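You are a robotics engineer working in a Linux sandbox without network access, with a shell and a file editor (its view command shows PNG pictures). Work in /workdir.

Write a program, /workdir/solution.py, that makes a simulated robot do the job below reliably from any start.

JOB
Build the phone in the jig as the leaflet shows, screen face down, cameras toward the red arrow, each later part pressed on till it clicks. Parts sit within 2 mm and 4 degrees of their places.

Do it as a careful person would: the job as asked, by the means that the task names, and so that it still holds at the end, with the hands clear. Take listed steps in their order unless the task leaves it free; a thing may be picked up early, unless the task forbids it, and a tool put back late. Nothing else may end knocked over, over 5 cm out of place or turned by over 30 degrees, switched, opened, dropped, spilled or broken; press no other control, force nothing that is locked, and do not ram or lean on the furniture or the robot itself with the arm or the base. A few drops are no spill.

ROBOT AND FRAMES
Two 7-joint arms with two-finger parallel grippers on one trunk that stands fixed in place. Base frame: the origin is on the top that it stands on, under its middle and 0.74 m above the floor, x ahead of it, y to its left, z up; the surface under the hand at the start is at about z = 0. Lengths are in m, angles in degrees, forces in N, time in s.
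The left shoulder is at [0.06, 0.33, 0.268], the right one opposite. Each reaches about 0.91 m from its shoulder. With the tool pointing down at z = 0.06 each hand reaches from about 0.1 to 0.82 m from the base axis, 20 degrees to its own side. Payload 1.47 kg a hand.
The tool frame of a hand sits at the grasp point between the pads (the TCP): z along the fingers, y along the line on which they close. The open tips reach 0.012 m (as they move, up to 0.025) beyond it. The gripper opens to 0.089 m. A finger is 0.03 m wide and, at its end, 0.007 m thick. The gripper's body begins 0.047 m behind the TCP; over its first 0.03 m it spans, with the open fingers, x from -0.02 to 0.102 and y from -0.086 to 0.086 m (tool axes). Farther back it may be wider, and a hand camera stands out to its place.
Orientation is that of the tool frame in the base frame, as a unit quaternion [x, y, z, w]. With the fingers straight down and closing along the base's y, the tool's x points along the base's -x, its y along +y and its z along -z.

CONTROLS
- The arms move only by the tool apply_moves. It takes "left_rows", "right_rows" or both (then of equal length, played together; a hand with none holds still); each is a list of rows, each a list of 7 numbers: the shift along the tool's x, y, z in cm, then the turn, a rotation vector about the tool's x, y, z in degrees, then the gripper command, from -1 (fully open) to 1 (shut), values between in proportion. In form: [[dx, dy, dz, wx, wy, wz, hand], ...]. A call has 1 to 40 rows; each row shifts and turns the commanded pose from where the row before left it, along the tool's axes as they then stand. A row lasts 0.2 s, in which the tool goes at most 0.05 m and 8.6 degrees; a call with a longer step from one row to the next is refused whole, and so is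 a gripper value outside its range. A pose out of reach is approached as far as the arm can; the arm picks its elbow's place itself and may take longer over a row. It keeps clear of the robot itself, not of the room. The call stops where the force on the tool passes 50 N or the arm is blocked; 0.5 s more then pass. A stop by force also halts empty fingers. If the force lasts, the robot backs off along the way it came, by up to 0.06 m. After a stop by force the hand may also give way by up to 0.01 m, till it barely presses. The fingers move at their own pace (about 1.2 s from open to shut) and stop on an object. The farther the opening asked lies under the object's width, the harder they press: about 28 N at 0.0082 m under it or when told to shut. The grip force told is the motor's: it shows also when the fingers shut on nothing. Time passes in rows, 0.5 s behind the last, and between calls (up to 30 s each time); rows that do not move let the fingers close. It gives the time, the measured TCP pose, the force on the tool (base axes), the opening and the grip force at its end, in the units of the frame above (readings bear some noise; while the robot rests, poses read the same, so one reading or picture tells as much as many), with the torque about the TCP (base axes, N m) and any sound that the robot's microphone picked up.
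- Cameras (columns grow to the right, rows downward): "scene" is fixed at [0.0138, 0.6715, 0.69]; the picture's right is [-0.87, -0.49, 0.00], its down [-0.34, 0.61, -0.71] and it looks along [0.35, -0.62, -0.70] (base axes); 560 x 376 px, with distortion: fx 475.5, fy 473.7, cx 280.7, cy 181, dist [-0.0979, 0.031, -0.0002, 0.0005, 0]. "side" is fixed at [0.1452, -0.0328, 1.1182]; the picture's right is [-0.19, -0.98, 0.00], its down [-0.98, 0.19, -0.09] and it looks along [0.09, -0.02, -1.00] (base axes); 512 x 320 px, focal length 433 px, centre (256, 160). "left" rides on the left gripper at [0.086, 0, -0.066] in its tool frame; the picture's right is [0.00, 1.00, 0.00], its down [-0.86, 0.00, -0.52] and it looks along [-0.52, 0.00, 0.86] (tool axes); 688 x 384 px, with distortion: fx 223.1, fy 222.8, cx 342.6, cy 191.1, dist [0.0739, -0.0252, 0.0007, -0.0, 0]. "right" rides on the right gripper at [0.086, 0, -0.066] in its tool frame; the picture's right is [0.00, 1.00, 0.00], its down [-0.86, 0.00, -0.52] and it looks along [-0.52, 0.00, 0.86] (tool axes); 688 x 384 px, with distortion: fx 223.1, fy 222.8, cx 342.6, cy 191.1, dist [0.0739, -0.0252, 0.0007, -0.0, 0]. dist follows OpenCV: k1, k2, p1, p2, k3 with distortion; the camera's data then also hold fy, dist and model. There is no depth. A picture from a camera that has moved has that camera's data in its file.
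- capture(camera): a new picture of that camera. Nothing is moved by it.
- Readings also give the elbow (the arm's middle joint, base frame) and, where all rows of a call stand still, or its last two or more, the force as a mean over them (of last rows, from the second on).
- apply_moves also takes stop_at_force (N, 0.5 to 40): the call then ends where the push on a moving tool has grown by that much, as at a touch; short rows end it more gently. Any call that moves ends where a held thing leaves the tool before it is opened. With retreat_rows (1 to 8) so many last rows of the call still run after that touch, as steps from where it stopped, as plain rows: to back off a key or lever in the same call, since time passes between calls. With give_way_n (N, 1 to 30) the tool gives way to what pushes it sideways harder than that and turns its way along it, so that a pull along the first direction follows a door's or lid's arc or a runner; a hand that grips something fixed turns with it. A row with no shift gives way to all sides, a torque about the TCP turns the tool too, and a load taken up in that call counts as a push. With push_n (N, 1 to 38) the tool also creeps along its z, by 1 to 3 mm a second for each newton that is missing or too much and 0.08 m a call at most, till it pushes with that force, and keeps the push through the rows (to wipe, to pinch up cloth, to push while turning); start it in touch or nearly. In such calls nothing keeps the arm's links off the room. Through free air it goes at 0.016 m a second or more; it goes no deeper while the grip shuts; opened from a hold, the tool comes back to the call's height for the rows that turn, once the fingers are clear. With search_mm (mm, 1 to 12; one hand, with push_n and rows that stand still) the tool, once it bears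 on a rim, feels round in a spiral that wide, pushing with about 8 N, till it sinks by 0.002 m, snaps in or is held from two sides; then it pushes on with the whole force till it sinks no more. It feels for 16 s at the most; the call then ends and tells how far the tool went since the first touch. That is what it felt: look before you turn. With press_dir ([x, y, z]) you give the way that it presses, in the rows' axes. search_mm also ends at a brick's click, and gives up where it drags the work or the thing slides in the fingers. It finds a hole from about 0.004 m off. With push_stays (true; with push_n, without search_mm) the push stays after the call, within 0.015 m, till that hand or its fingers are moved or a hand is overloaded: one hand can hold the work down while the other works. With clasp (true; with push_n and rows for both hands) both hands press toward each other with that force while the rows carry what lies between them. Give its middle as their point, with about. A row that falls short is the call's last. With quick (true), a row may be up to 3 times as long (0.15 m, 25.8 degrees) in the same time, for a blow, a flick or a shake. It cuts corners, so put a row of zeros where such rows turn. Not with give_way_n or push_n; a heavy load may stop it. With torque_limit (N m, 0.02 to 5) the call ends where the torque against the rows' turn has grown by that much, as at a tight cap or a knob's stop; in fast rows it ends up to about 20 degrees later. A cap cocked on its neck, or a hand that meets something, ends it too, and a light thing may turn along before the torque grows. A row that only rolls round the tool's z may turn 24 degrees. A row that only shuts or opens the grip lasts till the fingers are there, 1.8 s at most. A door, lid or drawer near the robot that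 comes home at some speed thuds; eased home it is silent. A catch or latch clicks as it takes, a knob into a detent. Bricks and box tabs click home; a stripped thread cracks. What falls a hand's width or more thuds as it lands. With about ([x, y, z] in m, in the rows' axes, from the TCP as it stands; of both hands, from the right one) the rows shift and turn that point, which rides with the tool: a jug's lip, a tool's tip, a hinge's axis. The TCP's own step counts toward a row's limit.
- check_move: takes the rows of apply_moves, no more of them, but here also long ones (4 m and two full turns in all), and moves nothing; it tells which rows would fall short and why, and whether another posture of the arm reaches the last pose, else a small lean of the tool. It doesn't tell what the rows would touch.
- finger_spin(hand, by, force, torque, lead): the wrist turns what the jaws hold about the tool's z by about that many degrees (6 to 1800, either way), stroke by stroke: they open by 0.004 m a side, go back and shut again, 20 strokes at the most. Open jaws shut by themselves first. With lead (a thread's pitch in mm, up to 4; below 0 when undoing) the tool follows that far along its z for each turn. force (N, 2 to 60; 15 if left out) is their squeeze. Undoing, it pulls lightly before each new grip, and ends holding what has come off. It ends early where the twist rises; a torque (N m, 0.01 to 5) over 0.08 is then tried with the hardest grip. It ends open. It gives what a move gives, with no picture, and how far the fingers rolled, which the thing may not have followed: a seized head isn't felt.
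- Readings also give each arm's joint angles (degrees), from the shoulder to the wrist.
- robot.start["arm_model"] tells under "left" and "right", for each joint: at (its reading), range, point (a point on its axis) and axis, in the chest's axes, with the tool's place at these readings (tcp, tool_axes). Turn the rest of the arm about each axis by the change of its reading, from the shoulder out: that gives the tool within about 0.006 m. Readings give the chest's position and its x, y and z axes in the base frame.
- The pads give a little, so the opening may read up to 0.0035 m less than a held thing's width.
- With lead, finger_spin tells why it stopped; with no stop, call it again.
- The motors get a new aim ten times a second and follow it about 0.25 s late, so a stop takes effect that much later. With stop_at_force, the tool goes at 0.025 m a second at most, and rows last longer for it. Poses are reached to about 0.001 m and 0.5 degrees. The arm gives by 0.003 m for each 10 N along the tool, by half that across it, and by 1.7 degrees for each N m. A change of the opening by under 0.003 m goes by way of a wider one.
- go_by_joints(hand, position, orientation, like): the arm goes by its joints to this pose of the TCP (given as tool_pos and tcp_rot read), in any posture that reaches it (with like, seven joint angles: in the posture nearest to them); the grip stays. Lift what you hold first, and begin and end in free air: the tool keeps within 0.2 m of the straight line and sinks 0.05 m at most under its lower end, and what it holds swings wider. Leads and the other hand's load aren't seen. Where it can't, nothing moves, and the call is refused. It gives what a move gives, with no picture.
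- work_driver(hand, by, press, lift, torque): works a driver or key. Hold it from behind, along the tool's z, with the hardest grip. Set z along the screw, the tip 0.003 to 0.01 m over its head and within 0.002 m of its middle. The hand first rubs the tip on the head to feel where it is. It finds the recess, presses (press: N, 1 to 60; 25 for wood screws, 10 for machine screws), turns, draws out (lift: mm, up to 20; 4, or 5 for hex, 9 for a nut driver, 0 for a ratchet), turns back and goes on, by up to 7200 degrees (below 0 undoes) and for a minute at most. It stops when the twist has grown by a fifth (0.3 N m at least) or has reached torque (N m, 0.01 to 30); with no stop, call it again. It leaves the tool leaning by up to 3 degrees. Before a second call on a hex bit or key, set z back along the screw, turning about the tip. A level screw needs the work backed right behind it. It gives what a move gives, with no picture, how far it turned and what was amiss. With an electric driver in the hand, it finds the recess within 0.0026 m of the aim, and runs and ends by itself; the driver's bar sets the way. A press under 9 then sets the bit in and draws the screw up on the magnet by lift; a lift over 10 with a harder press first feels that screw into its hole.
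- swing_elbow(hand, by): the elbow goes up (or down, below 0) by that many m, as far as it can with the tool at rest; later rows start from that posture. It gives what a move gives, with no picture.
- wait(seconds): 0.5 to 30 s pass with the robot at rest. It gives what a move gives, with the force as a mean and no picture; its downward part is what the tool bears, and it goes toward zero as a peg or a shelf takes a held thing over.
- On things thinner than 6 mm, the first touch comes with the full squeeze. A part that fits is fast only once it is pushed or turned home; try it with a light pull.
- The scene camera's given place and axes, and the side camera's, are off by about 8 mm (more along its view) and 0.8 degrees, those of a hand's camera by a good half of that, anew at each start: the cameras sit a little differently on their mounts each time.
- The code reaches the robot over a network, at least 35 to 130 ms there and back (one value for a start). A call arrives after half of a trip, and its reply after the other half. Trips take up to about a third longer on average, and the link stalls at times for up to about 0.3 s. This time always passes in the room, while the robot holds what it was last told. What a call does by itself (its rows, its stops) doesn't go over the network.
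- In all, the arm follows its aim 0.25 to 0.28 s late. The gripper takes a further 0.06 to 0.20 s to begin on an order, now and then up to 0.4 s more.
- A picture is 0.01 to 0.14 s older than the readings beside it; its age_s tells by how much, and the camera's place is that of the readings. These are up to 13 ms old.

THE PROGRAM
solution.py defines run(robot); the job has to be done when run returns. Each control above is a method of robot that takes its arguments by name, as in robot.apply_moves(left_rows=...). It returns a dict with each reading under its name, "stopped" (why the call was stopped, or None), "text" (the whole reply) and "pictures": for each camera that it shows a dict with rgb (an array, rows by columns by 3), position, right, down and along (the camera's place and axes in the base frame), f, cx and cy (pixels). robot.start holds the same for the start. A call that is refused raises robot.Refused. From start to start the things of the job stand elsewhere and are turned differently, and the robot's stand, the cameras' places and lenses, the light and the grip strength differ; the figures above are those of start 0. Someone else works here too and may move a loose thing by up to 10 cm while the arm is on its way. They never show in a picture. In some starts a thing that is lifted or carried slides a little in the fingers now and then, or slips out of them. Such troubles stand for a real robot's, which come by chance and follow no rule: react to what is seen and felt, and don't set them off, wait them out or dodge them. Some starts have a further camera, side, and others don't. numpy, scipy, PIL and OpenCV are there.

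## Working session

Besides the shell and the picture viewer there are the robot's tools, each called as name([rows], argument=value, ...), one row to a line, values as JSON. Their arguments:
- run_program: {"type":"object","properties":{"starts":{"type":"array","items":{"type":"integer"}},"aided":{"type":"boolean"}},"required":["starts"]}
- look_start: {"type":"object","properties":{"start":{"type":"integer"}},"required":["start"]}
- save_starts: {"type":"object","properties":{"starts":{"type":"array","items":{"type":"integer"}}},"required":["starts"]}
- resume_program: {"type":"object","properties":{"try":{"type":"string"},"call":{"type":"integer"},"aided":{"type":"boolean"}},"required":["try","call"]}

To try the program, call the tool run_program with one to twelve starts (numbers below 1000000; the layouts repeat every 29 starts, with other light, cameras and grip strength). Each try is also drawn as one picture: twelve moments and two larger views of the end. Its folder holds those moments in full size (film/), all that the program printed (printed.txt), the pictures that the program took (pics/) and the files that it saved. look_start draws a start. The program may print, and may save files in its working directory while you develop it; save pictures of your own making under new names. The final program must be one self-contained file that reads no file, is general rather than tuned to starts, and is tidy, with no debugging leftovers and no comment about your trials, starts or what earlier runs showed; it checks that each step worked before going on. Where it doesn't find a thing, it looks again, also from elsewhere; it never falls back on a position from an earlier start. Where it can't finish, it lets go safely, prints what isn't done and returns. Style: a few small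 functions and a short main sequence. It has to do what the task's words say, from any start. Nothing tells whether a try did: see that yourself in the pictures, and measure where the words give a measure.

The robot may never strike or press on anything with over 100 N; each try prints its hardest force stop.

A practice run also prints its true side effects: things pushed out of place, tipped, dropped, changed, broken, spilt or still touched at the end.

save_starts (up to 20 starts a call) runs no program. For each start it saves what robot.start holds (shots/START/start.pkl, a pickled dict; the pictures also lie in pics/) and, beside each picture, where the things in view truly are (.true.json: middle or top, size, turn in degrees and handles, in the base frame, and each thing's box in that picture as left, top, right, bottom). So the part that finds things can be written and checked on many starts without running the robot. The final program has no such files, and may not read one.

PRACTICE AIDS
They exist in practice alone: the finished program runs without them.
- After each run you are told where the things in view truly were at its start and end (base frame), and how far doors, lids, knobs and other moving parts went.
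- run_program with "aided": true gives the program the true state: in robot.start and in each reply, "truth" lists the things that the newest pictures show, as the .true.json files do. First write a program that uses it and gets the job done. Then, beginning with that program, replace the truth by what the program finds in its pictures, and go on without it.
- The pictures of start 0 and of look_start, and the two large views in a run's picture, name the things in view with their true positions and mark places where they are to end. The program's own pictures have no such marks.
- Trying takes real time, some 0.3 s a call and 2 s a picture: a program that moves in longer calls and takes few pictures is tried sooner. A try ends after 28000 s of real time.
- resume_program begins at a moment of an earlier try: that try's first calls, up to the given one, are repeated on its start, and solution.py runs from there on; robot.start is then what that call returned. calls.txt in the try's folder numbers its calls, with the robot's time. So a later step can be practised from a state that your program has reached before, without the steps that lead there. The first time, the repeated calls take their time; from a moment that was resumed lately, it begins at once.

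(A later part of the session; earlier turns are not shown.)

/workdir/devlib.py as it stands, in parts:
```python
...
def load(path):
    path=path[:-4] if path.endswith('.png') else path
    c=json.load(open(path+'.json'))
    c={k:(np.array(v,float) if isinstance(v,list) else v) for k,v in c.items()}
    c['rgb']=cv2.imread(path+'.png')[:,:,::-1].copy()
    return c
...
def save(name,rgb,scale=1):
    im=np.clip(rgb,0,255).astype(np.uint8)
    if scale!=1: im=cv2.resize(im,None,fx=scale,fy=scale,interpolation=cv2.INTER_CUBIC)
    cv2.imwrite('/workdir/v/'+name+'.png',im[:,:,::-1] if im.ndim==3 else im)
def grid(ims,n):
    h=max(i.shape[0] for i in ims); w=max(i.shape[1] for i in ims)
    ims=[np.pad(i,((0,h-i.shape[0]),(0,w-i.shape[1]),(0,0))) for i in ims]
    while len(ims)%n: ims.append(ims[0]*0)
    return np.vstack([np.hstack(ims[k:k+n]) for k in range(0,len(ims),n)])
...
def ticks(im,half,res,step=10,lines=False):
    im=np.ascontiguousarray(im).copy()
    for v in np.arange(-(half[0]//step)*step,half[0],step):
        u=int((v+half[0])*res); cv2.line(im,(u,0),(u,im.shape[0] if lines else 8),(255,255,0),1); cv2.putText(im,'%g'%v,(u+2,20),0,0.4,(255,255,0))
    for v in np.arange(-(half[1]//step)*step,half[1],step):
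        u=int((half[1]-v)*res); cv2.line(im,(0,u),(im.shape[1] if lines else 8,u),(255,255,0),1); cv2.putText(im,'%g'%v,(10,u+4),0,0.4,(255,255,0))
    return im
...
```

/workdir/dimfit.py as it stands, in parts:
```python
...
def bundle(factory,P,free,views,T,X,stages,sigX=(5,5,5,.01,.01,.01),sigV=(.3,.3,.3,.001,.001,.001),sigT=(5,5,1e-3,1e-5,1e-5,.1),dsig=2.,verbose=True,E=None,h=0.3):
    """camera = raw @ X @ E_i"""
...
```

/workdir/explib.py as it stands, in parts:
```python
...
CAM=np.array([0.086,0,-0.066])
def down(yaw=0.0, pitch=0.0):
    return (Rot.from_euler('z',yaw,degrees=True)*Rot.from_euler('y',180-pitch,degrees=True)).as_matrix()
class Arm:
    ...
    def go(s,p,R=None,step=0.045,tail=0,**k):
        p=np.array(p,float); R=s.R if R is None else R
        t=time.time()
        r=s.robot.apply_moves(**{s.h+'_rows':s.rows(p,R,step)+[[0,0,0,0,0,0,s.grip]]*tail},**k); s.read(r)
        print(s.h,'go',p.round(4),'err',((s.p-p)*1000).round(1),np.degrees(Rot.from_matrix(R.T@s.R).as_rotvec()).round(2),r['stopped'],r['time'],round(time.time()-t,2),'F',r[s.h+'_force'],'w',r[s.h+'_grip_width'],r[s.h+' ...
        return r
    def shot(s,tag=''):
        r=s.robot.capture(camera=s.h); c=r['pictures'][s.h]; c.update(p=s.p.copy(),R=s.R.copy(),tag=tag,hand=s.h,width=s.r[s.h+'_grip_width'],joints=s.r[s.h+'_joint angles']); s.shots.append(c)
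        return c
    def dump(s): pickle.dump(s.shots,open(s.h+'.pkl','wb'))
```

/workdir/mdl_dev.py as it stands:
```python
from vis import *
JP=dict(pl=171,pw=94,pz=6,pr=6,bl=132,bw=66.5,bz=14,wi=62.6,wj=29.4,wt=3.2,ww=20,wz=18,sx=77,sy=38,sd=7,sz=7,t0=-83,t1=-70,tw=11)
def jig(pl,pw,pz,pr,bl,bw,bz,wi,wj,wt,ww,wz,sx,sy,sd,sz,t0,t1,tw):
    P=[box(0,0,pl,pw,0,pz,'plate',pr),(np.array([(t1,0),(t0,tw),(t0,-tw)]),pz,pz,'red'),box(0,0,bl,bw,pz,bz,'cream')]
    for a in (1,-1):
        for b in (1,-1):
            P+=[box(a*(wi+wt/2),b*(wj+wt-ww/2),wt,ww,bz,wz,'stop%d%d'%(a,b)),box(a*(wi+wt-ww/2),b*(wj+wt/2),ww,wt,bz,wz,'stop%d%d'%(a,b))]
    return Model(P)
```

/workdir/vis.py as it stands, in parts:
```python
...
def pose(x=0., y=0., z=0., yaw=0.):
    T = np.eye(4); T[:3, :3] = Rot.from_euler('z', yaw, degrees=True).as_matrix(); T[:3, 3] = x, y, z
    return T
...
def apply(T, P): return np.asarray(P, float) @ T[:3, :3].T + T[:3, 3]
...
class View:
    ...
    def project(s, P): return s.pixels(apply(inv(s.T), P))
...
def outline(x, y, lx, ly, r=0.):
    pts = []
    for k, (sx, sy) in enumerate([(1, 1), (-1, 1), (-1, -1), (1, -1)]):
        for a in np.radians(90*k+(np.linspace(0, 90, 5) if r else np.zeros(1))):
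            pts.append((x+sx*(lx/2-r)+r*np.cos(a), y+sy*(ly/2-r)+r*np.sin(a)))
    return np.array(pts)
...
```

View /workdir/v/a.png

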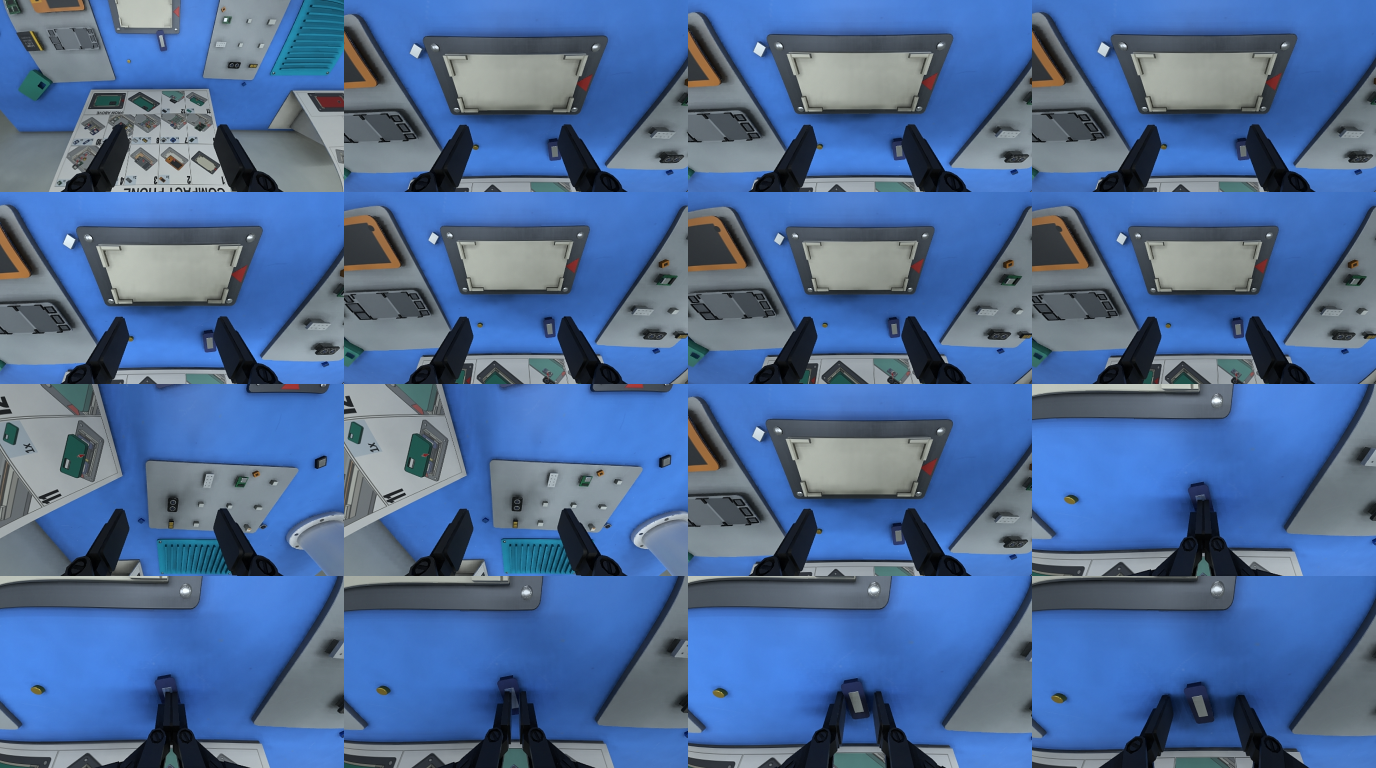

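```bash
cd /workdir; cat > t3.py <<'E'
import devlib,pickle,time,sys
from vis import *
def ortho(v,x0,y0,nx,ny,mmpp,z):
    X,Y=np.meshgrid(x0+np.arange(nx)*mmpp,y0+np.arange(ny)*mmpp); P=np.stack([X,Y,X*0+z],-1)
    uv=v.project(P).astype(np.float32)
    return cv2.remap(v.rgb,uv[...,0],uv[...,1],cv2.INTER_LINEAR)
def templ(yaw):
    im=np.zeros((110*4,110*4,3),np.uint8); im[:]=(65,110,180)
    for P,c in [(outline(0,0,175,96,6),(65,70,80)),(np.array([(-70,0),(-85,11),(-85,-11)]),(150,35,35)),(outline(0,0,133,67),(175,175,160))]:
        Q=apply(pose(0,0,0,yaw),np.c_[P,P[:,0]*0])[:,:2]*2+220; cv2.fillPoly(im,[Q.round().astype(np.int32)],c)
    return cv2.resize(im,(110,110),interpolation=cv2.INTER_AREA)[8:-8,25:-25]
out={}
for s in range(29):
    st=pickle.load(open(f'shots/{s}/start.pkl','rb')); res=[]
    for cam in ('left','right','side'):
        v=View(st['pictures'][cam]); im=ortho(v,0,-300,250,350,2,10)
        best=(0,)
        for yaw in range(-110,-69,3):
            r=cv2.matchTemplate(im,templ(yaw),cv2.TM_CCOEFF_NORMED); _,m,_,l=cv2.minMaxLoc(r)
            if m>best[0]: best=(round(m,2),(l[0]+29.5)*2,-300+(l[1]+46.5)*2,yaw)
        res.append(best)
    out[s]=max(res); print(s,max(res),end='; ')
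pickle.dump(out,open('jigs.pkl','wb'))
E
python3 t3.py
cat > solution.py <<'E'
import sys; sys.path.insert(0,'/workdir')
from explib import *
import json,glob
PLAN={13:('right',['touch screen','phone chassis','mainboard','pouch battery','earpiece','loudspeaker','zoom camera','back shell','speaker cover']),
      12:('left',['selfie camera','wide camera','vibration motor','port board','chip shield','headphone socket','card reader','camera bezel']),
      15:('right',['board cover','selfie camera','zoom camera','vibration motor','port board','chip shield'])}
def run(robot):
    start=int(os.getcwd().split('start')[-1]); hand,names=PLAN[start]
    A=Arm(robot,hand); O=Arm(robot,'left' if hand=='right' else 'right')
    if hand=='right': O.go([0.36,0.50,0.33],down(20))
    else: O.go([0.38,-0.25,0.33],down())
    _,jx,jy,_=pickle.load(open('/workdir/jigs.pkl','rb'))[start]; J=np.array([jx,jy,0])/1000
    T={}
    for f in glob.glob(f'/workdir/shots/{start}/pics/*.true.json'):
        for t in json.load(open(f))['things']: T[t['name']]=np.array(t['centre'])
    T['camera bezel']=T['card reader']+[0.003,-0.058,0]
    sgn=1 if hand=='left' else -1
    cur=[0]
    def view(P,yaw,pitch,h,ang,tag):
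        R=down(yaw,pitch); fw=np.array([np.cos(np.radians(yaw)),np.sin(np.radians(yaw)),0])
        hc=h+(R@CAM)[2]; c=P*[1,1,0]-fw*(hc-P[2])*np.tan(np.radians(ang))+[0,0,hc]; p=c-R@CAM
        wrist=p-R[:,2]*0.2
        if max(p[0],c[0]+0.02,wrist[0]-0.08)>J[0]+0.165: return
        base=np.array([0.06,0.33*sgn])
        if min(np.linalg.norm(p[:2]-base),np.linalg.norm(wrist[:2]-base))<0.2 or min(p[0],c[0],wrist[0])<0.14: return
        if abs(yaw-cur[0])>170: A.go(A.p,down((yaw+cur[0])/2))
        if np.linalg.norm(p-A.p)>0.2: A.go((p+A.p)/2*[1,1,0]+[0,0,0.08],R)
        cur[0]=yaw; A.go(p,R); A.shot(tag)
    A.go(J+[0,0,0.2],down())
    for yaw,pitch,h,ang in [(0,0,0.06,20),(0,20,0.12,40),(0,0,0.16,10),(90,-15,0.06,15),(180,0,0.06,20),(180,0,0.16,10),(240,0,0.08,20)]: view(J,yaw*sgn,pitch,h,ang,'jig')
    for k,n in enumerate(names):
        for yaw in (240,180,90,0)[::1 if k%2==0 else -1]:
            for t in A.r.get('truth',[]): T[t['name']]=np.array(t['centre'])
            P=T[n]; big=n in('touch screen','phone chassis','back shell')
            if yaw in (0,180): view(P,yaw*sgn,5,0.04+0.012*big,15+10*big,n)
            view(P,yaw*sgn,25,0.045+0.012*big,45,n)
    A.dump()
E
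```

```text
0 (0.92, 269.0, -9.0, -89); 1 (0.89, 315.0, 29.0, -89); 2 (0.75, 313.0, 213.0, -89); 3 (0.89, 317.0, 35.0, -89); 4 (0.93, 311.0, -69.0, -89); 5 (0.93, 311.0, 85.0, -89); 6 (0.91, 319.0, 31.0, -89); 7 (0.93, 307.0, 27.0, -89); 8 (0.92, 221.0, 77.0, -89); 9 (0.93, 301.0, 229.0, -89); 10 (0.91, 325.0, 23.0, -89); 11 (0.91, 311.0, 33.0, -89); 12 (0.93, 311.0, 129.0, -89); 13 (0.9, 305.0, 25.0, -89); 14 (0.93, 315.0, 131.0, -89); 15 (0.92, 317.0, 33.0, -89); 16 (0.87, 317.0, 31.0, -89); 17 (0.93, 265.0, 123.0, -89); 18 (0.91, 303.0, 27.0, -89); 19 (0.92, 209.0, 77.0, -89); 20 (0.94, 265.0, 83.0, -89); 21 (0.92, 265.0, -25.0, -89); 22 (0.92, 321.0, 33.0, -89); 23 (0.92, 265.0, -15.0, -89); 24 (0.94, 315.0, 127.0, -89); 25 (0.93, 319.0, 35.0, -89); 26 (0.95, 307.0, 27.0, -89); 27 (0.91, 311.0, 43.0, -89); 28 (0.91, 311.0, 31.0, -89); 
```

run_program(starts=[13,12,15], aided=true)

```text
start 13: the program ran to its end; ended at 127 s after 112 calls; force stops 0; side effects: none; picture: runs/007_start13/film.png
truly, at the start (base frame, m): touch screen middle [0.269, -0.166, 0.014], turned -83.0 degrees; phone chassis middle [0.358, -0.155, 0.015], turned -83.0 degrees; headphone socket middle [0.286, 0.309, 0.016], turned -89.0 degrees; earpiece middle [0.216, -0.02, 0.002], turned 91.0 degrees; port board middle [0.344, 0.195, 0.015], turned -89.0 degrees; loudspeaker middle [0.379, -0.023, 0.002], turned -110.0 degrees; mainboard middle [0.283, -0.282, 0.015], turned -83.0 degrees; wide camera middle [0.125, 0.233, 0.002], turned 162.0 degrees; zoom camera middle [0.316, 0.14, 0.002], turned -94.0 degrees; chip shield middle [0.4, 0.196, 0.015], turned -89.0 degrees; card reader middle [0.454, 0.313, 0.015], turned -89.0 degrees; pouch battery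 middle [0.372, -0.271, 0.016], turned -83.0 degrees; board cover middle [0.607, -0.27, 0.004], turned -177.0 degrees; speaker cover middle [0.25, 0.067, 0.006], turned -46.0 degrees; back shell middle [0.437, 0.098, 0.006], turned -21.0 degrees; camera bezel middle [0.455, 0.255, 0.015], turned -89.0 degrees
truly, at the end (base frame, m): touch screen middle [0.269, -0.166, 0.014], turned -83.0 degrees; phone chassis middle [0.358, -0.155, 0.015], turned -83.0 degrees; headphone socket middle [0.286, 0.309, 0.016], turned -89.0 degrees; earpiece middle [0.216, -0.02, 0.002], turned 91.0 degrees; port board middle [0.344, 0.195, 0.015], turned -89.0 degrees; loudspeaker middle [0.379, -0.023, 0.002], turned -110.0 degrees; mainboard middle [0.283, -0.282, 0.015], turned -83.0 degrees; wide camera middle [0.125, 0.233, 0.002], turned 162.0 degrees; zoom camera middle [0.316, 0.14, 0.002], turned -94.0 degrees; chip shield middle [0.4, 0.196, 0.015], turned -89.0 degrees; card reader middle [0.454, 0.313, 0.015], turned -89.0 degrees; pouch battery middle [0.372, -0.271, 0.016], turned -83.0 degrees; board cover middle [0.607, -0.27, 0.004], turned -177.0 degrees; speaker cover middle [0.25, 0.067, 0.006], turned -46.0 degrees; back shell middle [0.437, 0.098, 0.006], turned -21.0 degrees; camera bezel middle [0.455, 0.255, 0.015], turned -89.0 degrees
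0.8 0.4] [-0.1   0.07  0.23] None 79.9 1.41 F [0.3, -0.9, -0.3] w 0.0889 0.0 
right go [ 0.4184 -0.023   0.045 ] err [-0.2 -1.8  0. ] [-0.19  0.04 -0.31] None 81.1 1.03 F [-0.3, -1.0, 0.0] w 0.0889 0.1 
right go [ 0.379  -0.0624  0.045 ] err [-0.9  1.1 -0.6] [-0.08 -0.24  0.02] None 84.1 2.39 F [0.1, 0.4, 0.2] w 0.0889 0.1 
right go [ 0.3134 -0.023   0.04  ] err [0.6 0.2 0.6] [-0.1  -0.04  0.23] None 87.2 2.2 F [-0.1, -0.7, 0.2] w 0.0889 0.0 
right go [ 0.3396 -0.023   0.045 ] err [-0.9  0.2 -0.5] [-0.05  0.04 -0.22] None 88.4 1.05 F [0.5, 0.3, 0.0] w 0.0889 0.1 
right go [0.3593 0.0111 0.045 ] err [0.9 0.3 1. ] [ 0.07 -0.1   0.1 ] None 90.6 1.63 F [0.1, 0.9, -0.3] w 0.0889 0.1 
right go [0.2963 0.1741 0.045 ] err [-0.5  0.4 -0.7] [ 0.05 -0.11  0.  ] None 92.8 1.35 F [1.5, 0.2, 0.7] w 0.0889 0.1 
right go [0.2504 0.14   0.04  ] err [ 0.7  0.  -0.3] [-0.23 -0.16 -0.1 ] None 95.8 1.92 F [0.2, 0.0, -0.9] w 0.0889 0.0 
right go [0.2766 0.14   0.045 ] err [-0.6 -1.   0.5] [ 0.09  0.04 -0.14] None 97.2 0.88 F [0.4, 0.1, 0.4] w 0.0889 0.2 
right go [0.316  0.1006 0.045 ] err [ 1.  -0.7 -0.8] [-0.01 -0.08  0.33] None 100.2 1.89 F [0.5, -0.4, -0.6] w 0.0889 0.0 
right go [0.3816 0.14   0.04  ] err [-0.3  1.5  2.1] [-0.01 -0.04 -0.34] None 103.3 2.16 F [0.2, 1.0, 0.2] w 0.0889 0.0 
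right go [0.3554 0.14   0.045 ] err [ 0.6 -0.3 -1.4] [-0.09  0.29  0.14] None 104.7 0.97 F [-1.0, 0.1, -0.6] w 0.0889 0.0 
right go [0.4684 0.098  0.057 ] err [ 0.5 -1.5 -0.5] [ 0.11 -0.29 -0.02] None 106.7 1.31 F [-0.1, -0.5, -0.2] w 0.0889 0.1 
right go [0.437  0.0666 0.057 ] err [-2.9  1.5  0.5] [-0.06 -0.07  0.1 ] None 109.7 2.5 F [0.1, 0.1, -0.1] w 0.0889 0.0 
right go [0.3312 0.0863 0.08  ] err [1.2 0.3 0.9] [-0.33 -0.12  0.19] None 114.9 3.87 F [-0.1, -0.3, -1.1] w 0.0889 0.2 
right go [0.2283 0.1046 0.045 ] err [-1.6 -1.8  2.1] [0.28 0.04 0.05] None 116.0 1.12 F [0.2, -0.5, -0.2] w 0.0889 0.1 
right go [0.1833 0.067  0.04  ] err [ 1.9  0.5 -1.5] [ 0.1  -0.04 -0.35] None 118.3 1.39 F [0.4, 1.2, 0.6] w 0.0889 0.0 
right go [0.2066 0.067  0.045 ] err [ 0.5  1.6 -1.2] [0.05 0.18 0.22] None 119.7 1.2 F [0.0, -0.2, 0.3] w 0.0889 0.0 
right go [0.25   0.0236 0.045 ] err [-1.1 -1.3  0.1] [-0.04 -0.   -0.16] None 122.7 2.45 F [0.9, -1.0, 1.4] w 0.0889 0.0 
right go [0.3167 0.067  0.04  ] err [ 1.3  0.8 -0.6] [0.24 0.07 0.22] None 125.7 2.11 F [0.0, -0.9, 0.5] w 0.0889 0.1 
right go [0.2934 0.067  0.045 ] err [0.1 0.1 1. ] [-0.09  0.29  0.14] None 127.0 0.87 F [0.7, 0.0, 0.6] w 0.0889 0.2

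start 12: the program ran to its end; ended at 79 s after 69 calls; force stops 0; side effects: none; picture: runs/007_start12/film.png
truly, at the start (base frame, m): touch screen middle [0.283, -0.065, 0.014], turned -92.0 degrees; phone chassis middle [0.373, -0.068, 0.015], turned -92.0 degrees; headphone socket middle [0.301, 0.364, 0.016], turned -87.0 degrees; earpiece middle [0.128, 0.243, 0.002], turned 71.0 degrees; selfie camera middle [0.311, 0.033, 0.002], turned -151.0 degrees; port board middle [0.362, 0.251, 0.015], turned -87.0 degrees; loudspeaker middle [0.234, 0.38, 0.002], turned -139.0 degrees; vibration motor middle [0.198, 0.219, 0.002], turned -134.0 degrees; mainboard middle [0.28, -0.182, 0.015], turned -92.0 degrees; wide camera middle [0.397, 0.167, 0.002], turned 120.0 degrees; zoom camera middle [0.54, 0.445, 0.002], turned 48.0 degrees; chip shield middle [0.417, 0.253, 0.015], turned -87.0 degrees; card reader middle [0.468, 0.372, 0.015], turned -87.0 degrees; pouch battery middle [0.37, -0.184, 0.016], turned -92.0 degrees; board cover middle [0.078, -0.201, 0.004], turned -153.0 degrees; speaker cover middle [0.347, 0.457, 0.003], turned -26.0 degrees
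truly, at the end (base frame, m): touch screen middle [0.283, -0.065, 0.014], turned -92.0 degrees; phone chassis middle [0.373, -0.068, 0.015], turned -92.0 degrees; headphone socket middle [0.301, 0.364, 0.016], turned -87.0 degrees; earpiece middle [0.128, 0.243, 0.002], turned 71.0 degrees; selfie camera middle [0.311, 0.033, 0.002], turned -151.0 degrees; port board middle [0.362, 0.251, 0.015], turned -87.0 degrees; loudspeaker middle [0.234, 0.38, 0.002], turned -139.0 degrees; vibration motor middle [0.198, 0.219, 0.002], turned -134.0 degrees; mainboard middle [0.28, -0.182, 0.015], turned -92.0 degrees; wide camera middle [0.397, 0.167, 0.002], turned 120.0 degrees; zoom camera middle [0.54, 0.445, 0.002], turned 48.0 degrees; chip shield middle [0.417, 0.253, 0.015], turned -87.0 degrees; card reader middle [0.468, 0.372, 0.015], turned -87.0 degrees; pouch battery middle [0.37, -0.184, 0.016], turned -92.0 degrees; board cover middle [0.078, -0.201, 0.004], turned -153.0 degrees; speaker cover middle [0.347, 0.457, 0.003], turned -26.0 degrees
  0.04  ] err [ 0.1 -1.7  0. ] [-0.21  0.07  0.35] None 28.7 1.53 F [-0.1, 0.1, -0.9] w 0.0891 0.1 
left go [0.4364 0.167  0.045 ] err [0.4 1.2 0.3] [-0.09 -0.07  0.14] None 30.1 1.2 F [0.4, 0.1, 0.5] w 0.0891 0.0 
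left go [0.397  0.2064 0.045 ] err [-0.3  0.2  0.4] [ 0.09  0.19 -0.35] None 33.2 1.91 F [0.0, 0.7, -0.7] w 0.0891 0.0 
left go [0.3314 0.167  0.04  ] err [0.  0.5 0. ] [ 0.11 -0.16 -0.12] None 36.3 2.18 F [2.4, 0.5, -0.9] w 0.0891 0.0 
left go [0.3773 0.1329 0.045 ] err [ 0.4 -0.7  0.5] [ 0.2  -0.1  -0.06] None 38.5 2.04 F [0.2, -0.4, -0.7] w 0.0891 0.0 
left go [0.3777 0.1322 0.0455] err [-0.2  0.5 -0.8] [0.02 0.26 0.1 ] None 42.4 2.89 F [0.0, 0.0, 0.3] w 0.0891 0.1 
left go [0.2636 0.219  0.04  ] err [-0.4  0.2 -0.1] [-0.33 -0.04  0.24] None 46.7 4.15 F [0.8, -0.3, -0.4] w 0.0891 0.0 
left go [0.4311 0.251  0.04  ] err [-1.   0.2  0.4] [ 0.21  0.07 -0.35] None 48.9 1.81 F [-0.7, -0.4, 0.5] w 0.0891 0.1 
left go [0.4144 0.251  0.045 ] err [ 1.3 -0.1  0.2] [0.05 0.18 0.22] None 51.3 2.15 F [0.5, -0.7, -0.6] w 0.0891 0.1 
left go [0.362  0.3034 0.045 ] err [-0.9  0.2 -0.9] [ 0.18  0.09 -0.29] None 54.3 2.58 F [-1.3, 0.8, -0.9] w 0.0891 0.2 
left go [0.2929 0.251  0.04  ] err [ 0.8 -0.2 -0.4] [-0.    0.19 -0.11] None 57.4 2.76 F [0.5, 1.3, 0.2] w 0.0891 0.0 
left go [0.3096 0.251  0.045 ] err [-0.4  0.5  0.6] [-0.02 -0.18 -0.11] None 58.6 1.09 F [-0.4, -0.3, 0.0] w 0.0891 0.0 
left go [0.3358 0.2057 0.045 ] err [ 0.8  0.1 -0.6] [ 0.47 -0.24  0.14] None 60.9 1.84 F [0.0, 0.1, -0.6] w 0.0891 0.1 
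left go [0.3908 0.2077 0.045 ] err [-1.  -0.2  0.3] [-0.01  0.22 -0.22] None 61.9 0.76 F [-0.8, -0.1, -0.3] w 0.0891 0.1 
left go [0.3479 0.253  0.04  ] err [-0.7  0.2  0. ] [-0.33  0.19  0.36] None 64.1 1.89 F [-0.4, -0.2, 0.2] w 0.0891 0.0 
left go [0.417  0.3054 0.045 ] err [ 1.5 -0.2  0.5] [-0.04 -0.16 -0.16] None 67.1 2.39 F [0.0, -0.3, 0.4] w 0.0891 0.0 
left go [0.4694 0.253  0.045 ] err [-1.1  0.2  0. ] [ 0.02 -0.29  0.11] None 70.2 2.23 F [-0.5, -0.4, -0.1] w 0.0891 0.0 
left go [0.3704 0.364  0.04  ] err [-0.7  0.1  0.3] [-0.11  0.19  0.  ] None 72.4 2.14 F [-0.2, -0.2, 0.3] w 0.0891 0.0 
left go [0.3544 0.364  0.045 ] err [ 0.4 -0.4 -0.1] [ 0.17  0.18 -0.27] None 73.8 1.38 F [-0.4, 0.3, -0.3] w 0.0891 0.0 
left go [0.301  0.4174 0.045 ] err [ 51.3 -50.4   0. ] [36.09  0.25 76.85] None 74.9 1.2 F [-0.5, 0.0, -0.2] w 0.0891 0.0 
left go [0.2743 0.3178 0.045 ] err [-0.4  0.2 -0. ] [-0.14  0.25 -0.08] None 78.7 3.38 F [-0.3, 0.1, 0.0] w 0.0891 0.0

start 15: the program ran to its end; ended at 94 s after 81 calls; force stops 0; side effects: none; picture: runs/007_start15/film.png
truly, at the start (base frame, m): touch screen middle [0.209, -0.187, 0.014], turned -90.0 degrees; phone chassis middle [0.299, -0.186, 0.015], turned -90.0 degrees; headphone socket middle [0.273, 0.315, 0.016], turned -90.0 degrees; earpiece middle [0.459, 0.317, 0.008], turned -109.0 degrees; selfie camera middle [0.382, 0.139, 0.002], turned -114.0 degrees; port board middle [0.329, 0.199, 0.015], turned -90.0 degrees; loudspeaker middle [0.135, 0.253, 0.002], turned -79.0 degrees; vibration motor middle [0.312, -0.051, 0.008], turned -35.0 degrees; mainboard middle [0.21, -0.304, 0.015], turned -90.0 degrees; wide camera middle [0.213, 0.401, 0.002], turned 15.0 degrees; zoom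 camera middle [0.171, 0.088, 0.002], turned -141.0 degrees; chip shield middle [0.385, 0.199, 0.015], turned -90.0 degrees; card reader middle [0.441, 0.315, 0.015], turned -90.0 degrees; pouch battery middle [0.3, -0.303, 0.016], turned -90.0 degrees; board cover middle [0.195, -0.059, 0.004], turned -120.0 degrees; speaker cover middle [0.59, 0.291, 0.003], turned 10.0 degrees
truly, at the end (base frame, m): touch screen middle [0.209, -0.187, 0.014], turned -90.0 degrees; phone chassis middle [0.299, -0.186, 0.015], turned -90.0 degrees; headphone socket middle [0.273, 0.315, 0.016], turned -90.0 degrees; earpiece middle [0.459, 0.317, 0.008], turned -109.0 degrees; selfie camera middle [0.382, 0.139, 0.002], turned -114.0 degrees; port board middle [0.329, 0.199, 0.015], turned -90.0 degrees; loudspeaker middle [0.135, 0.253, 0.002], turned -79.0 degrees; vibration motor middle [0.312, -0.051, 0.008], turned -35.0 degrees; mainboard middle [0.21, -0.304, 0.015], turned -90.0 degrees; wide camera middle [0.213, 0.401, 0.002], turned 15.0 degrees; zoom camera middle [0.171, 0.088, 0.002], turned -141.0 degrees; chip shield middle [0.385, 0.199, 0.015], turned -90.0 degrees; card reader middle [0.441, 0.315, 0.015], turned -90.0 degrees; pouch battery middle [0.3, -0.303, 0.016], turned -90.0 degrees; board cover middle [0.195, -0.059, 0.004], turned -120.0 degrees; speaker cover middle [0.59, 0.291, 0.003], turned 10.0 degrees
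 0.26  0.17 -0.31] None 50.1 3.75 F [-0.3, -0.8, 0.5] w 0.0885 0.2 
right go [0.2366 0.088  0.04  ] err [-0.5 -0.5 -0.1] [ 0.23 -0.27 -0.01] None 53.2 2.48 F [0.4, 0.0, 0.3] w 0.0885 0.0 
right go [ 0.3792 -0.051   0.04  ] err [ 0.1 -1.4 -0.1] [-0.35 -0.04 -0.1 ] None 54.9 1.37 F [-0.4, -0.8, -0.2] w 0.0885 0.1 
right go [ 0.3574 -0.051   0.045 ] err [ 0.5  1.1 -0.6] [ 0.11 -0.07 -0.02] None 56.1 1.41 F [-0.3, -0.3, 0.1] w 0.0885 0.1 
right go [ 0.312  -0.0964  0.045 ] err [-0.2  0.4  0.7] [0.01 0.09 0.41] None 59.2 2.07 F [0.0, 0.0, 0.5] w 0.0885 0.0 
right go [ 0.2448 -0.051   0.04  ] err [ 0.7 -0.8 -0.5] [-0.13 -0.39 -0.34] None 62.3 2.29 F [-1.1, 0.5, -0.3] w 0.0885 0.0 
right go [ 0.2666 -0.051   0.045 ] err [-1.3  0.8 -0.1] [-0.22  0.04  0.05] None 63.6 1.08 F [0.2, -0.3, 1.0] w 0.0885 0.0 
right go [ 0.2893 -0.0117  0.045 ] err [ 0.7 -0.7  0.9] [-0.2  -0.1   0.06] None 65.9 2.02 F [-0.7, -0.2, 0.6] w 0.0885 0.1 
right go [0.2964 0.116  0.08  ] err [-0.3  0.  -1.1] [ 0.11  0.26 -0.07] None 67.3 1.1 F [0.0, 1.2, -0.8] w 0.0885 0.1 
right go [0.3028 0.2443 0.045 ] err [ 1.2 -0.4  1. ] [ 0.1  -0.11  0.25] None 68.5 1.01 F [1.0, -0.4, 0.9] w 0.0885 0.0 
right go [0.2599 0.199  0.04  ] err [0.  0.6 1.2] [ 0.22  0.19 -0.24] None 70.7 2.12 F [-0.9, 0.0, 0.1] w 0.0885 0.1 
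right go [0.2766 0.199  0.045 ] err [-0.4 -0.7 -0.8] [-0.09  0.04  0.14] None 72.8 1.49 F [-0.5, 0.1, 0.9] w 0.0885 0.1 
right go [0.329  0.1466 0.045 ] err [ 0.8  0.7 -0.6] [ 0.22  0.25 -0.13] None 76.6 2.81 F [-0.4, -0.3, -0.6] w 0.0885 0.1 
right go [0.3981 0.199  0.04  ] err [-0.5 -0.2  0.9] [ 0.11 -0.04 -0.12] None 79.7 2.46 F [0.4, -0.1, 0.7] w 0.0885 0.0 
right go [0.3814 0.199  0.045 ] err [ 0.4 -0.9 -0.3] [-0.09  0.18  0.14] None 81.2 1.23 F [-0.2, 0.5, -0.7] w 0.0885 0.0 
right go [0.4541 0.199  0.04  ] err [-1.2 -0.2 -0.7] [ 0.23 -0.39  0.1 ] None 82.6 1.38 F [0.4, 0.4, -0.3] w 0.0885 0.1 
right go [0.4374 0.199  0.045 ] err [0.5 1.1 0.7] [-0.09  0.29  0.14] None 84.0 1.06 F [0.3, 0.0, 0.4] w 0.0885 0.0 
right go [0.385  0.1466 0.045 ] err [ 0.7 -0.5 -0.4] [-0.33  0.17 -0.01] None 87.1 2.68 F [-1.1, -0.4, -0.2] w 0.0885 0.1 
right go [0.3159 0.199  0.04  ] err [-0.2 -0.5  0. ] [-0.22 -0.39  0.12] None 90.3 2.3 F [0.6, 0.9, 0.0] w 0.0885 0.1 
right go [0.3326 0.199  0.045 ] err [-0.3  0.7 -0.1] [ 0.06  0.4  -0.25] None 91.8 1.41 F [0.7, 1.0, -0.5] w 0.0885 0.0 
right go [0.3588 0.2443 0.045 ] err [ 0.8 -0.8  0.2] [-0.32  0.03  0.45] None 94.1 1.52 F [0.3, 0.7, 0.0] w 0.0885 0.0
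```

```bash
cd /workdir; ls -la --time-style=full-iso runs/00[789]*/*.pkl runs/00[789]*/solution.py; grep -h -v "None" runs/00[789]*/printed.txt | cut -c1-250; grep -h "\['" runs/00[789]*/printed.txt | cut -c1-250
```

```text
-rw-r--r-- 1 agent agent 26179043 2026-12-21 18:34:03.975931931 +0000 runs/007_start12/left.pkl
-rw-r--r-- 1 agent agent     2328 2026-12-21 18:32:04.447265850 +0000 runs/007_start12/solution.py
-rw-r--r-- 1 agent agent 42838299 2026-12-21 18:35:05.691934058 +0000 runs/007_start13/right.pkl
-rw-r--r-- 1 agent agent     2328 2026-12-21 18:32:03.612723087 +0000 runs/007_start13/solution.py
-rw-r--r-- 1 agent agent 30145524 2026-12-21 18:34:22.483932569 +0000 runs/007_start15/right.pkl
-rw-r--r-- 1 agent agent     2328 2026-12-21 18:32:04.948141841 +0000 runs/007_start15/solution.py
```

```bash
cd /workdir; cat > study.py <<'E'
import devlib,pickle,time,sys,json,glob,os
from mdl_dev import *
from dimfit import *
JP.update(pl=175,pw=95.4,pz=5.6,bl=133,bw=67.2,bz=13.8,t0=-84.8,t1=-70.2,tw=10.8,wz=18.2,wi=62.4,wj=29.4,wt=3.6,ww=19.7)
def truth(s):
    T={}
    for f in glob.glob(f'/workdir/shots/{s}/pics/*.true.json'):
        for t in json.load(open(f))['things']: T[t['name']]=t
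    if 'camera bezel' not in T:
        t=dict(T['card reader']); a=np.radians(t['yaw']); t['centre']=list(np.array(t['centre'])+0.058*np.array([np.cos(a),np.sin(a),0])); T['camera bezel']=t
    return T
def get(s):
    raw=pickle.load(open(glob.glob(f'/workdir/runs/007_start{s}/*.pkl')[0],'rb'))
    V=[View(c) for c in raw]
    for v,c in zip(V,raw): v.tag=c['tag']; v.start=s
    f=f'/workdir/cal{s}.pkl'
    if not os.path.exists(f):
        _,x,y,_=pickle.load(open('jigs.pkl','rb'))[s]
        S=[v for v in V if v.tag=='jig']
        P,T,X,E,ps=bundle(jig,JP,[],S,pose(x,y,0,-90),np.eye(4),[(6,1.5,6),(4,1.2,5),(2,1.2,4),(1,1,3),(1,.5,3)],sigV=(.2,.2,.2,.001,.001,.001),sigT=(15,15,1e-3,1e-5,1e-5,.1))
        print([round(float(np.sqrt((p.r**2).mean())),1) for p in ps])
        pickle.dump((T,X),open(f,'wb'))
    T,X=pickle.load(open(f,'rb'))
    for v in V: v.T=v.raw@X
    return V,T,X
def crop(v,P,r,size=220):
    """virtual camera looking at P, radius r mm"""
    d=P-v.T[:3,3]; D=np.linalg.norm(d); d/=D; x=v.T[:3,0]-d*(v.T[:3,0]@d); x/=np.linalg.norm(x); y=np.cross(d,x)
    g=np.linspace(-r,r,size); Q=P-g[None,:,None]*x-g[:,None,None]*y
    uv=v.project(Q).astype(np.float32); return cv2.remap(v.rgb,uv[...,0],uv[...,1],cv2.INTER_CUBIC)
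def top(v,T,half,res,z):
    xs=(np.arange(int(2*half[0]*res))+.5)/res-half[0]; ys=half[1]-(np.arange(int(2*half[1]*res))+.5)/res
    X,Y=np.meshgrid(xs,ys); uv=v.project(apply(T,np.stack([X,Y,X*0+z],-1))).astype(np.float32)
    return cv2.remap(v.rgb,uv[...,0],uv[...,1],cv2.INTER_CUBIC)
if __name__=='__main__':
    rows=[]
    for s,names in ((13,['earpiece','loudspeaker','zoom camera']),(12,['selfie camera','wide camera','headphone socket']),(15,['vibration motor','port board','chip shield'])):
        V,T,X=get(s); Tr=truth(s)
        for n in names:
            t=Tr[n]; ims=[crop(v,np.array(t['centre'])*1000,max(t['size'])*500+4) for v in V if v.tag==n]
            rows+=(ims+[ims[0]*0]*6)[:6]
    devlib.save('a',devlib.grid(rows,6))
E
python3 study.py
```

```text
stage 6 rms 7.84 T [313.084  29.791  -0.   ] [  0.      0.    -90.414] X [-2.495  1.856 -2.636  0.329 -0.097 -0.138]
stage 4 rms 8.58 T [312.837  29.346  -0.   ] [  0.      0.    -90.307] X [-3.535 -0.006 -2.036 -0.016  0.147 -0.006]
stage 2 rms 6.93 T [312.626  29.379  -0.   ] [  0.     -0.    -90.098] X [-3.576 -0.094 -2.162  0.072  0.217 -0.191]
stage 1 rms 6.08 T [312.891  29.39   -0.   ] [  0.     -0.    -90.208] X [-3.489 -0.47  -2.57  -0.048  0.152 -0.053]
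stage 1 rms 8.75 T [313.033  29.393  -0.   ] [ -0.      0.    -90.028] X [-3.753 -0.823 -2.639 -0.161  0.272 -0.183]
[8.7, 12.0, 8.1, 8.0, 8.7, 7.4, 8.4]
stage 6 rms 7.4 T [312.379 130.695  -0.   ] [  0.      0.    -89.715] X [-0.09   2.571 -0.28  -0.417  0.062  0.116]
stage 4 rms 7.23 T [311.702 129.936  -0.   ] [  0.      0.    -89.648] X [-1.118  2.739  1.411 -0.066  0.23   0.173]
stage 2 rms 6.47 T [311.343 129.192  -0.   ] [  0.      0.    -89.734] X [-1.062  3.574  0.247  0.097  0.088  0.212]
stage 1 rms 7.61 T [311.687 129.116  -0.   ] [  0.      0.    -89.808] X [-0.568  4.084 -0.498  0.098  0.015  0.199]
stage 1 rms 10.6 T [311.844 129.167   0.   ] [  0.      0.    -89.754] X [-0.499  3.714 -0.716 -0.038  0.023  0.151]
[10.7, 11.7, 11.4, 10.6, 11.4, 10.8, 7.6]
stage 6 rms 5.64 T [313.423  29.89   -0.   ] [  0.     -0.    -89.455] X [-0.897 -1.718 -1.732  0.133  0.036 -0.079]
stage 4 rms 5.32 T [313.023  29.946  -0.   ] [  0.      0.    -89.706] X [-1.812 -1.744 -2.013  0.112  0.156  0.085]
stage 2 rms 5.03 T [312.874  29.97   -0.   ] [  0.      0.    -89.457] X [-2.86  -1.918 -2.97   0.115  0.452 -0.051]
stage 1 rms 5.06 T [312.974  29.963   0.   ] [  0.      0.    -89.942] X [-2.278 -2.664 -3.584 -0.096  0.171  0.31 ]
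stage 1 rms 7.29 T [313.031  30.016   0.   ] [ -0.      0.    -89.935] X [-2.256 -3.003 -3.708 -0.196  0.164  0.303]
[6.4, 9.4, 6.3, 6.0, 7.2, 7.4, 8.3]
```

View /workdir/v/a.png

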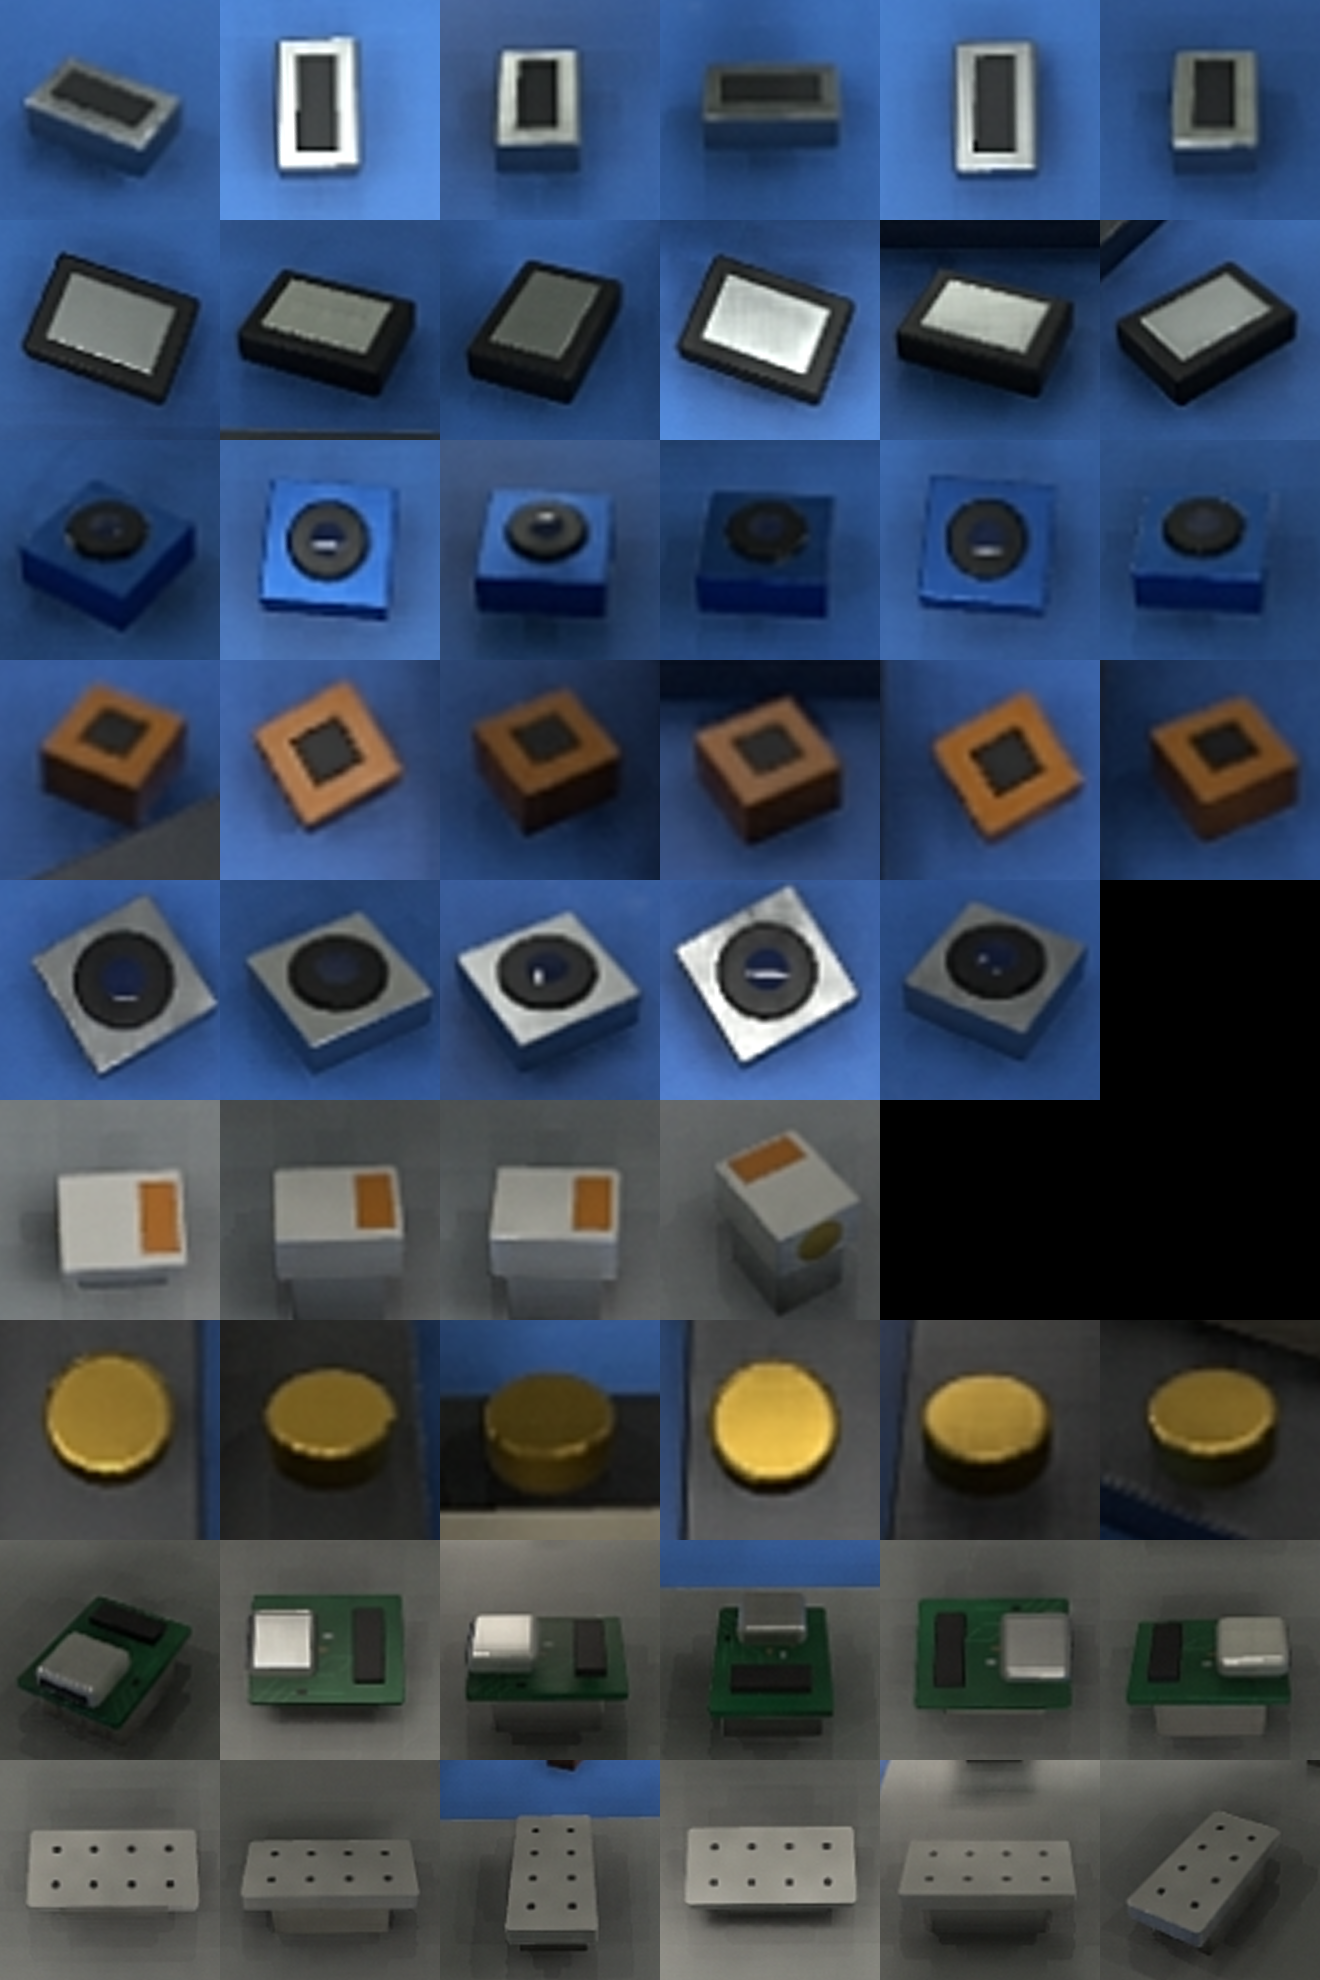

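```bash
cd /workdir; cat > t4.py <<'E'
from study import *
V,T,X=get(13); Tr=truth(13)
def gain(im): return np.clip(im*(200/np.percentile(im,98)),0,255).astype(np.uint8)
def tops(n,half,res,z,idx,V=V,Tr=Tr):
    t=Tr[n]; T=pose(t['centre'][0]*1000,t['centre'][1]*1000,0,t['yaw']); S=[v for v in V if v.tag==n]
    return [devlib.ticks(gain(top(S[i],T,half,res,z)),half,res,10) for i in idx]
a=tops('phone chassis',(66,33),13,15,[1,4])
devlib.save('a',np.vstack(a))
E
python3 t4.py
```

```text
(no output)
```

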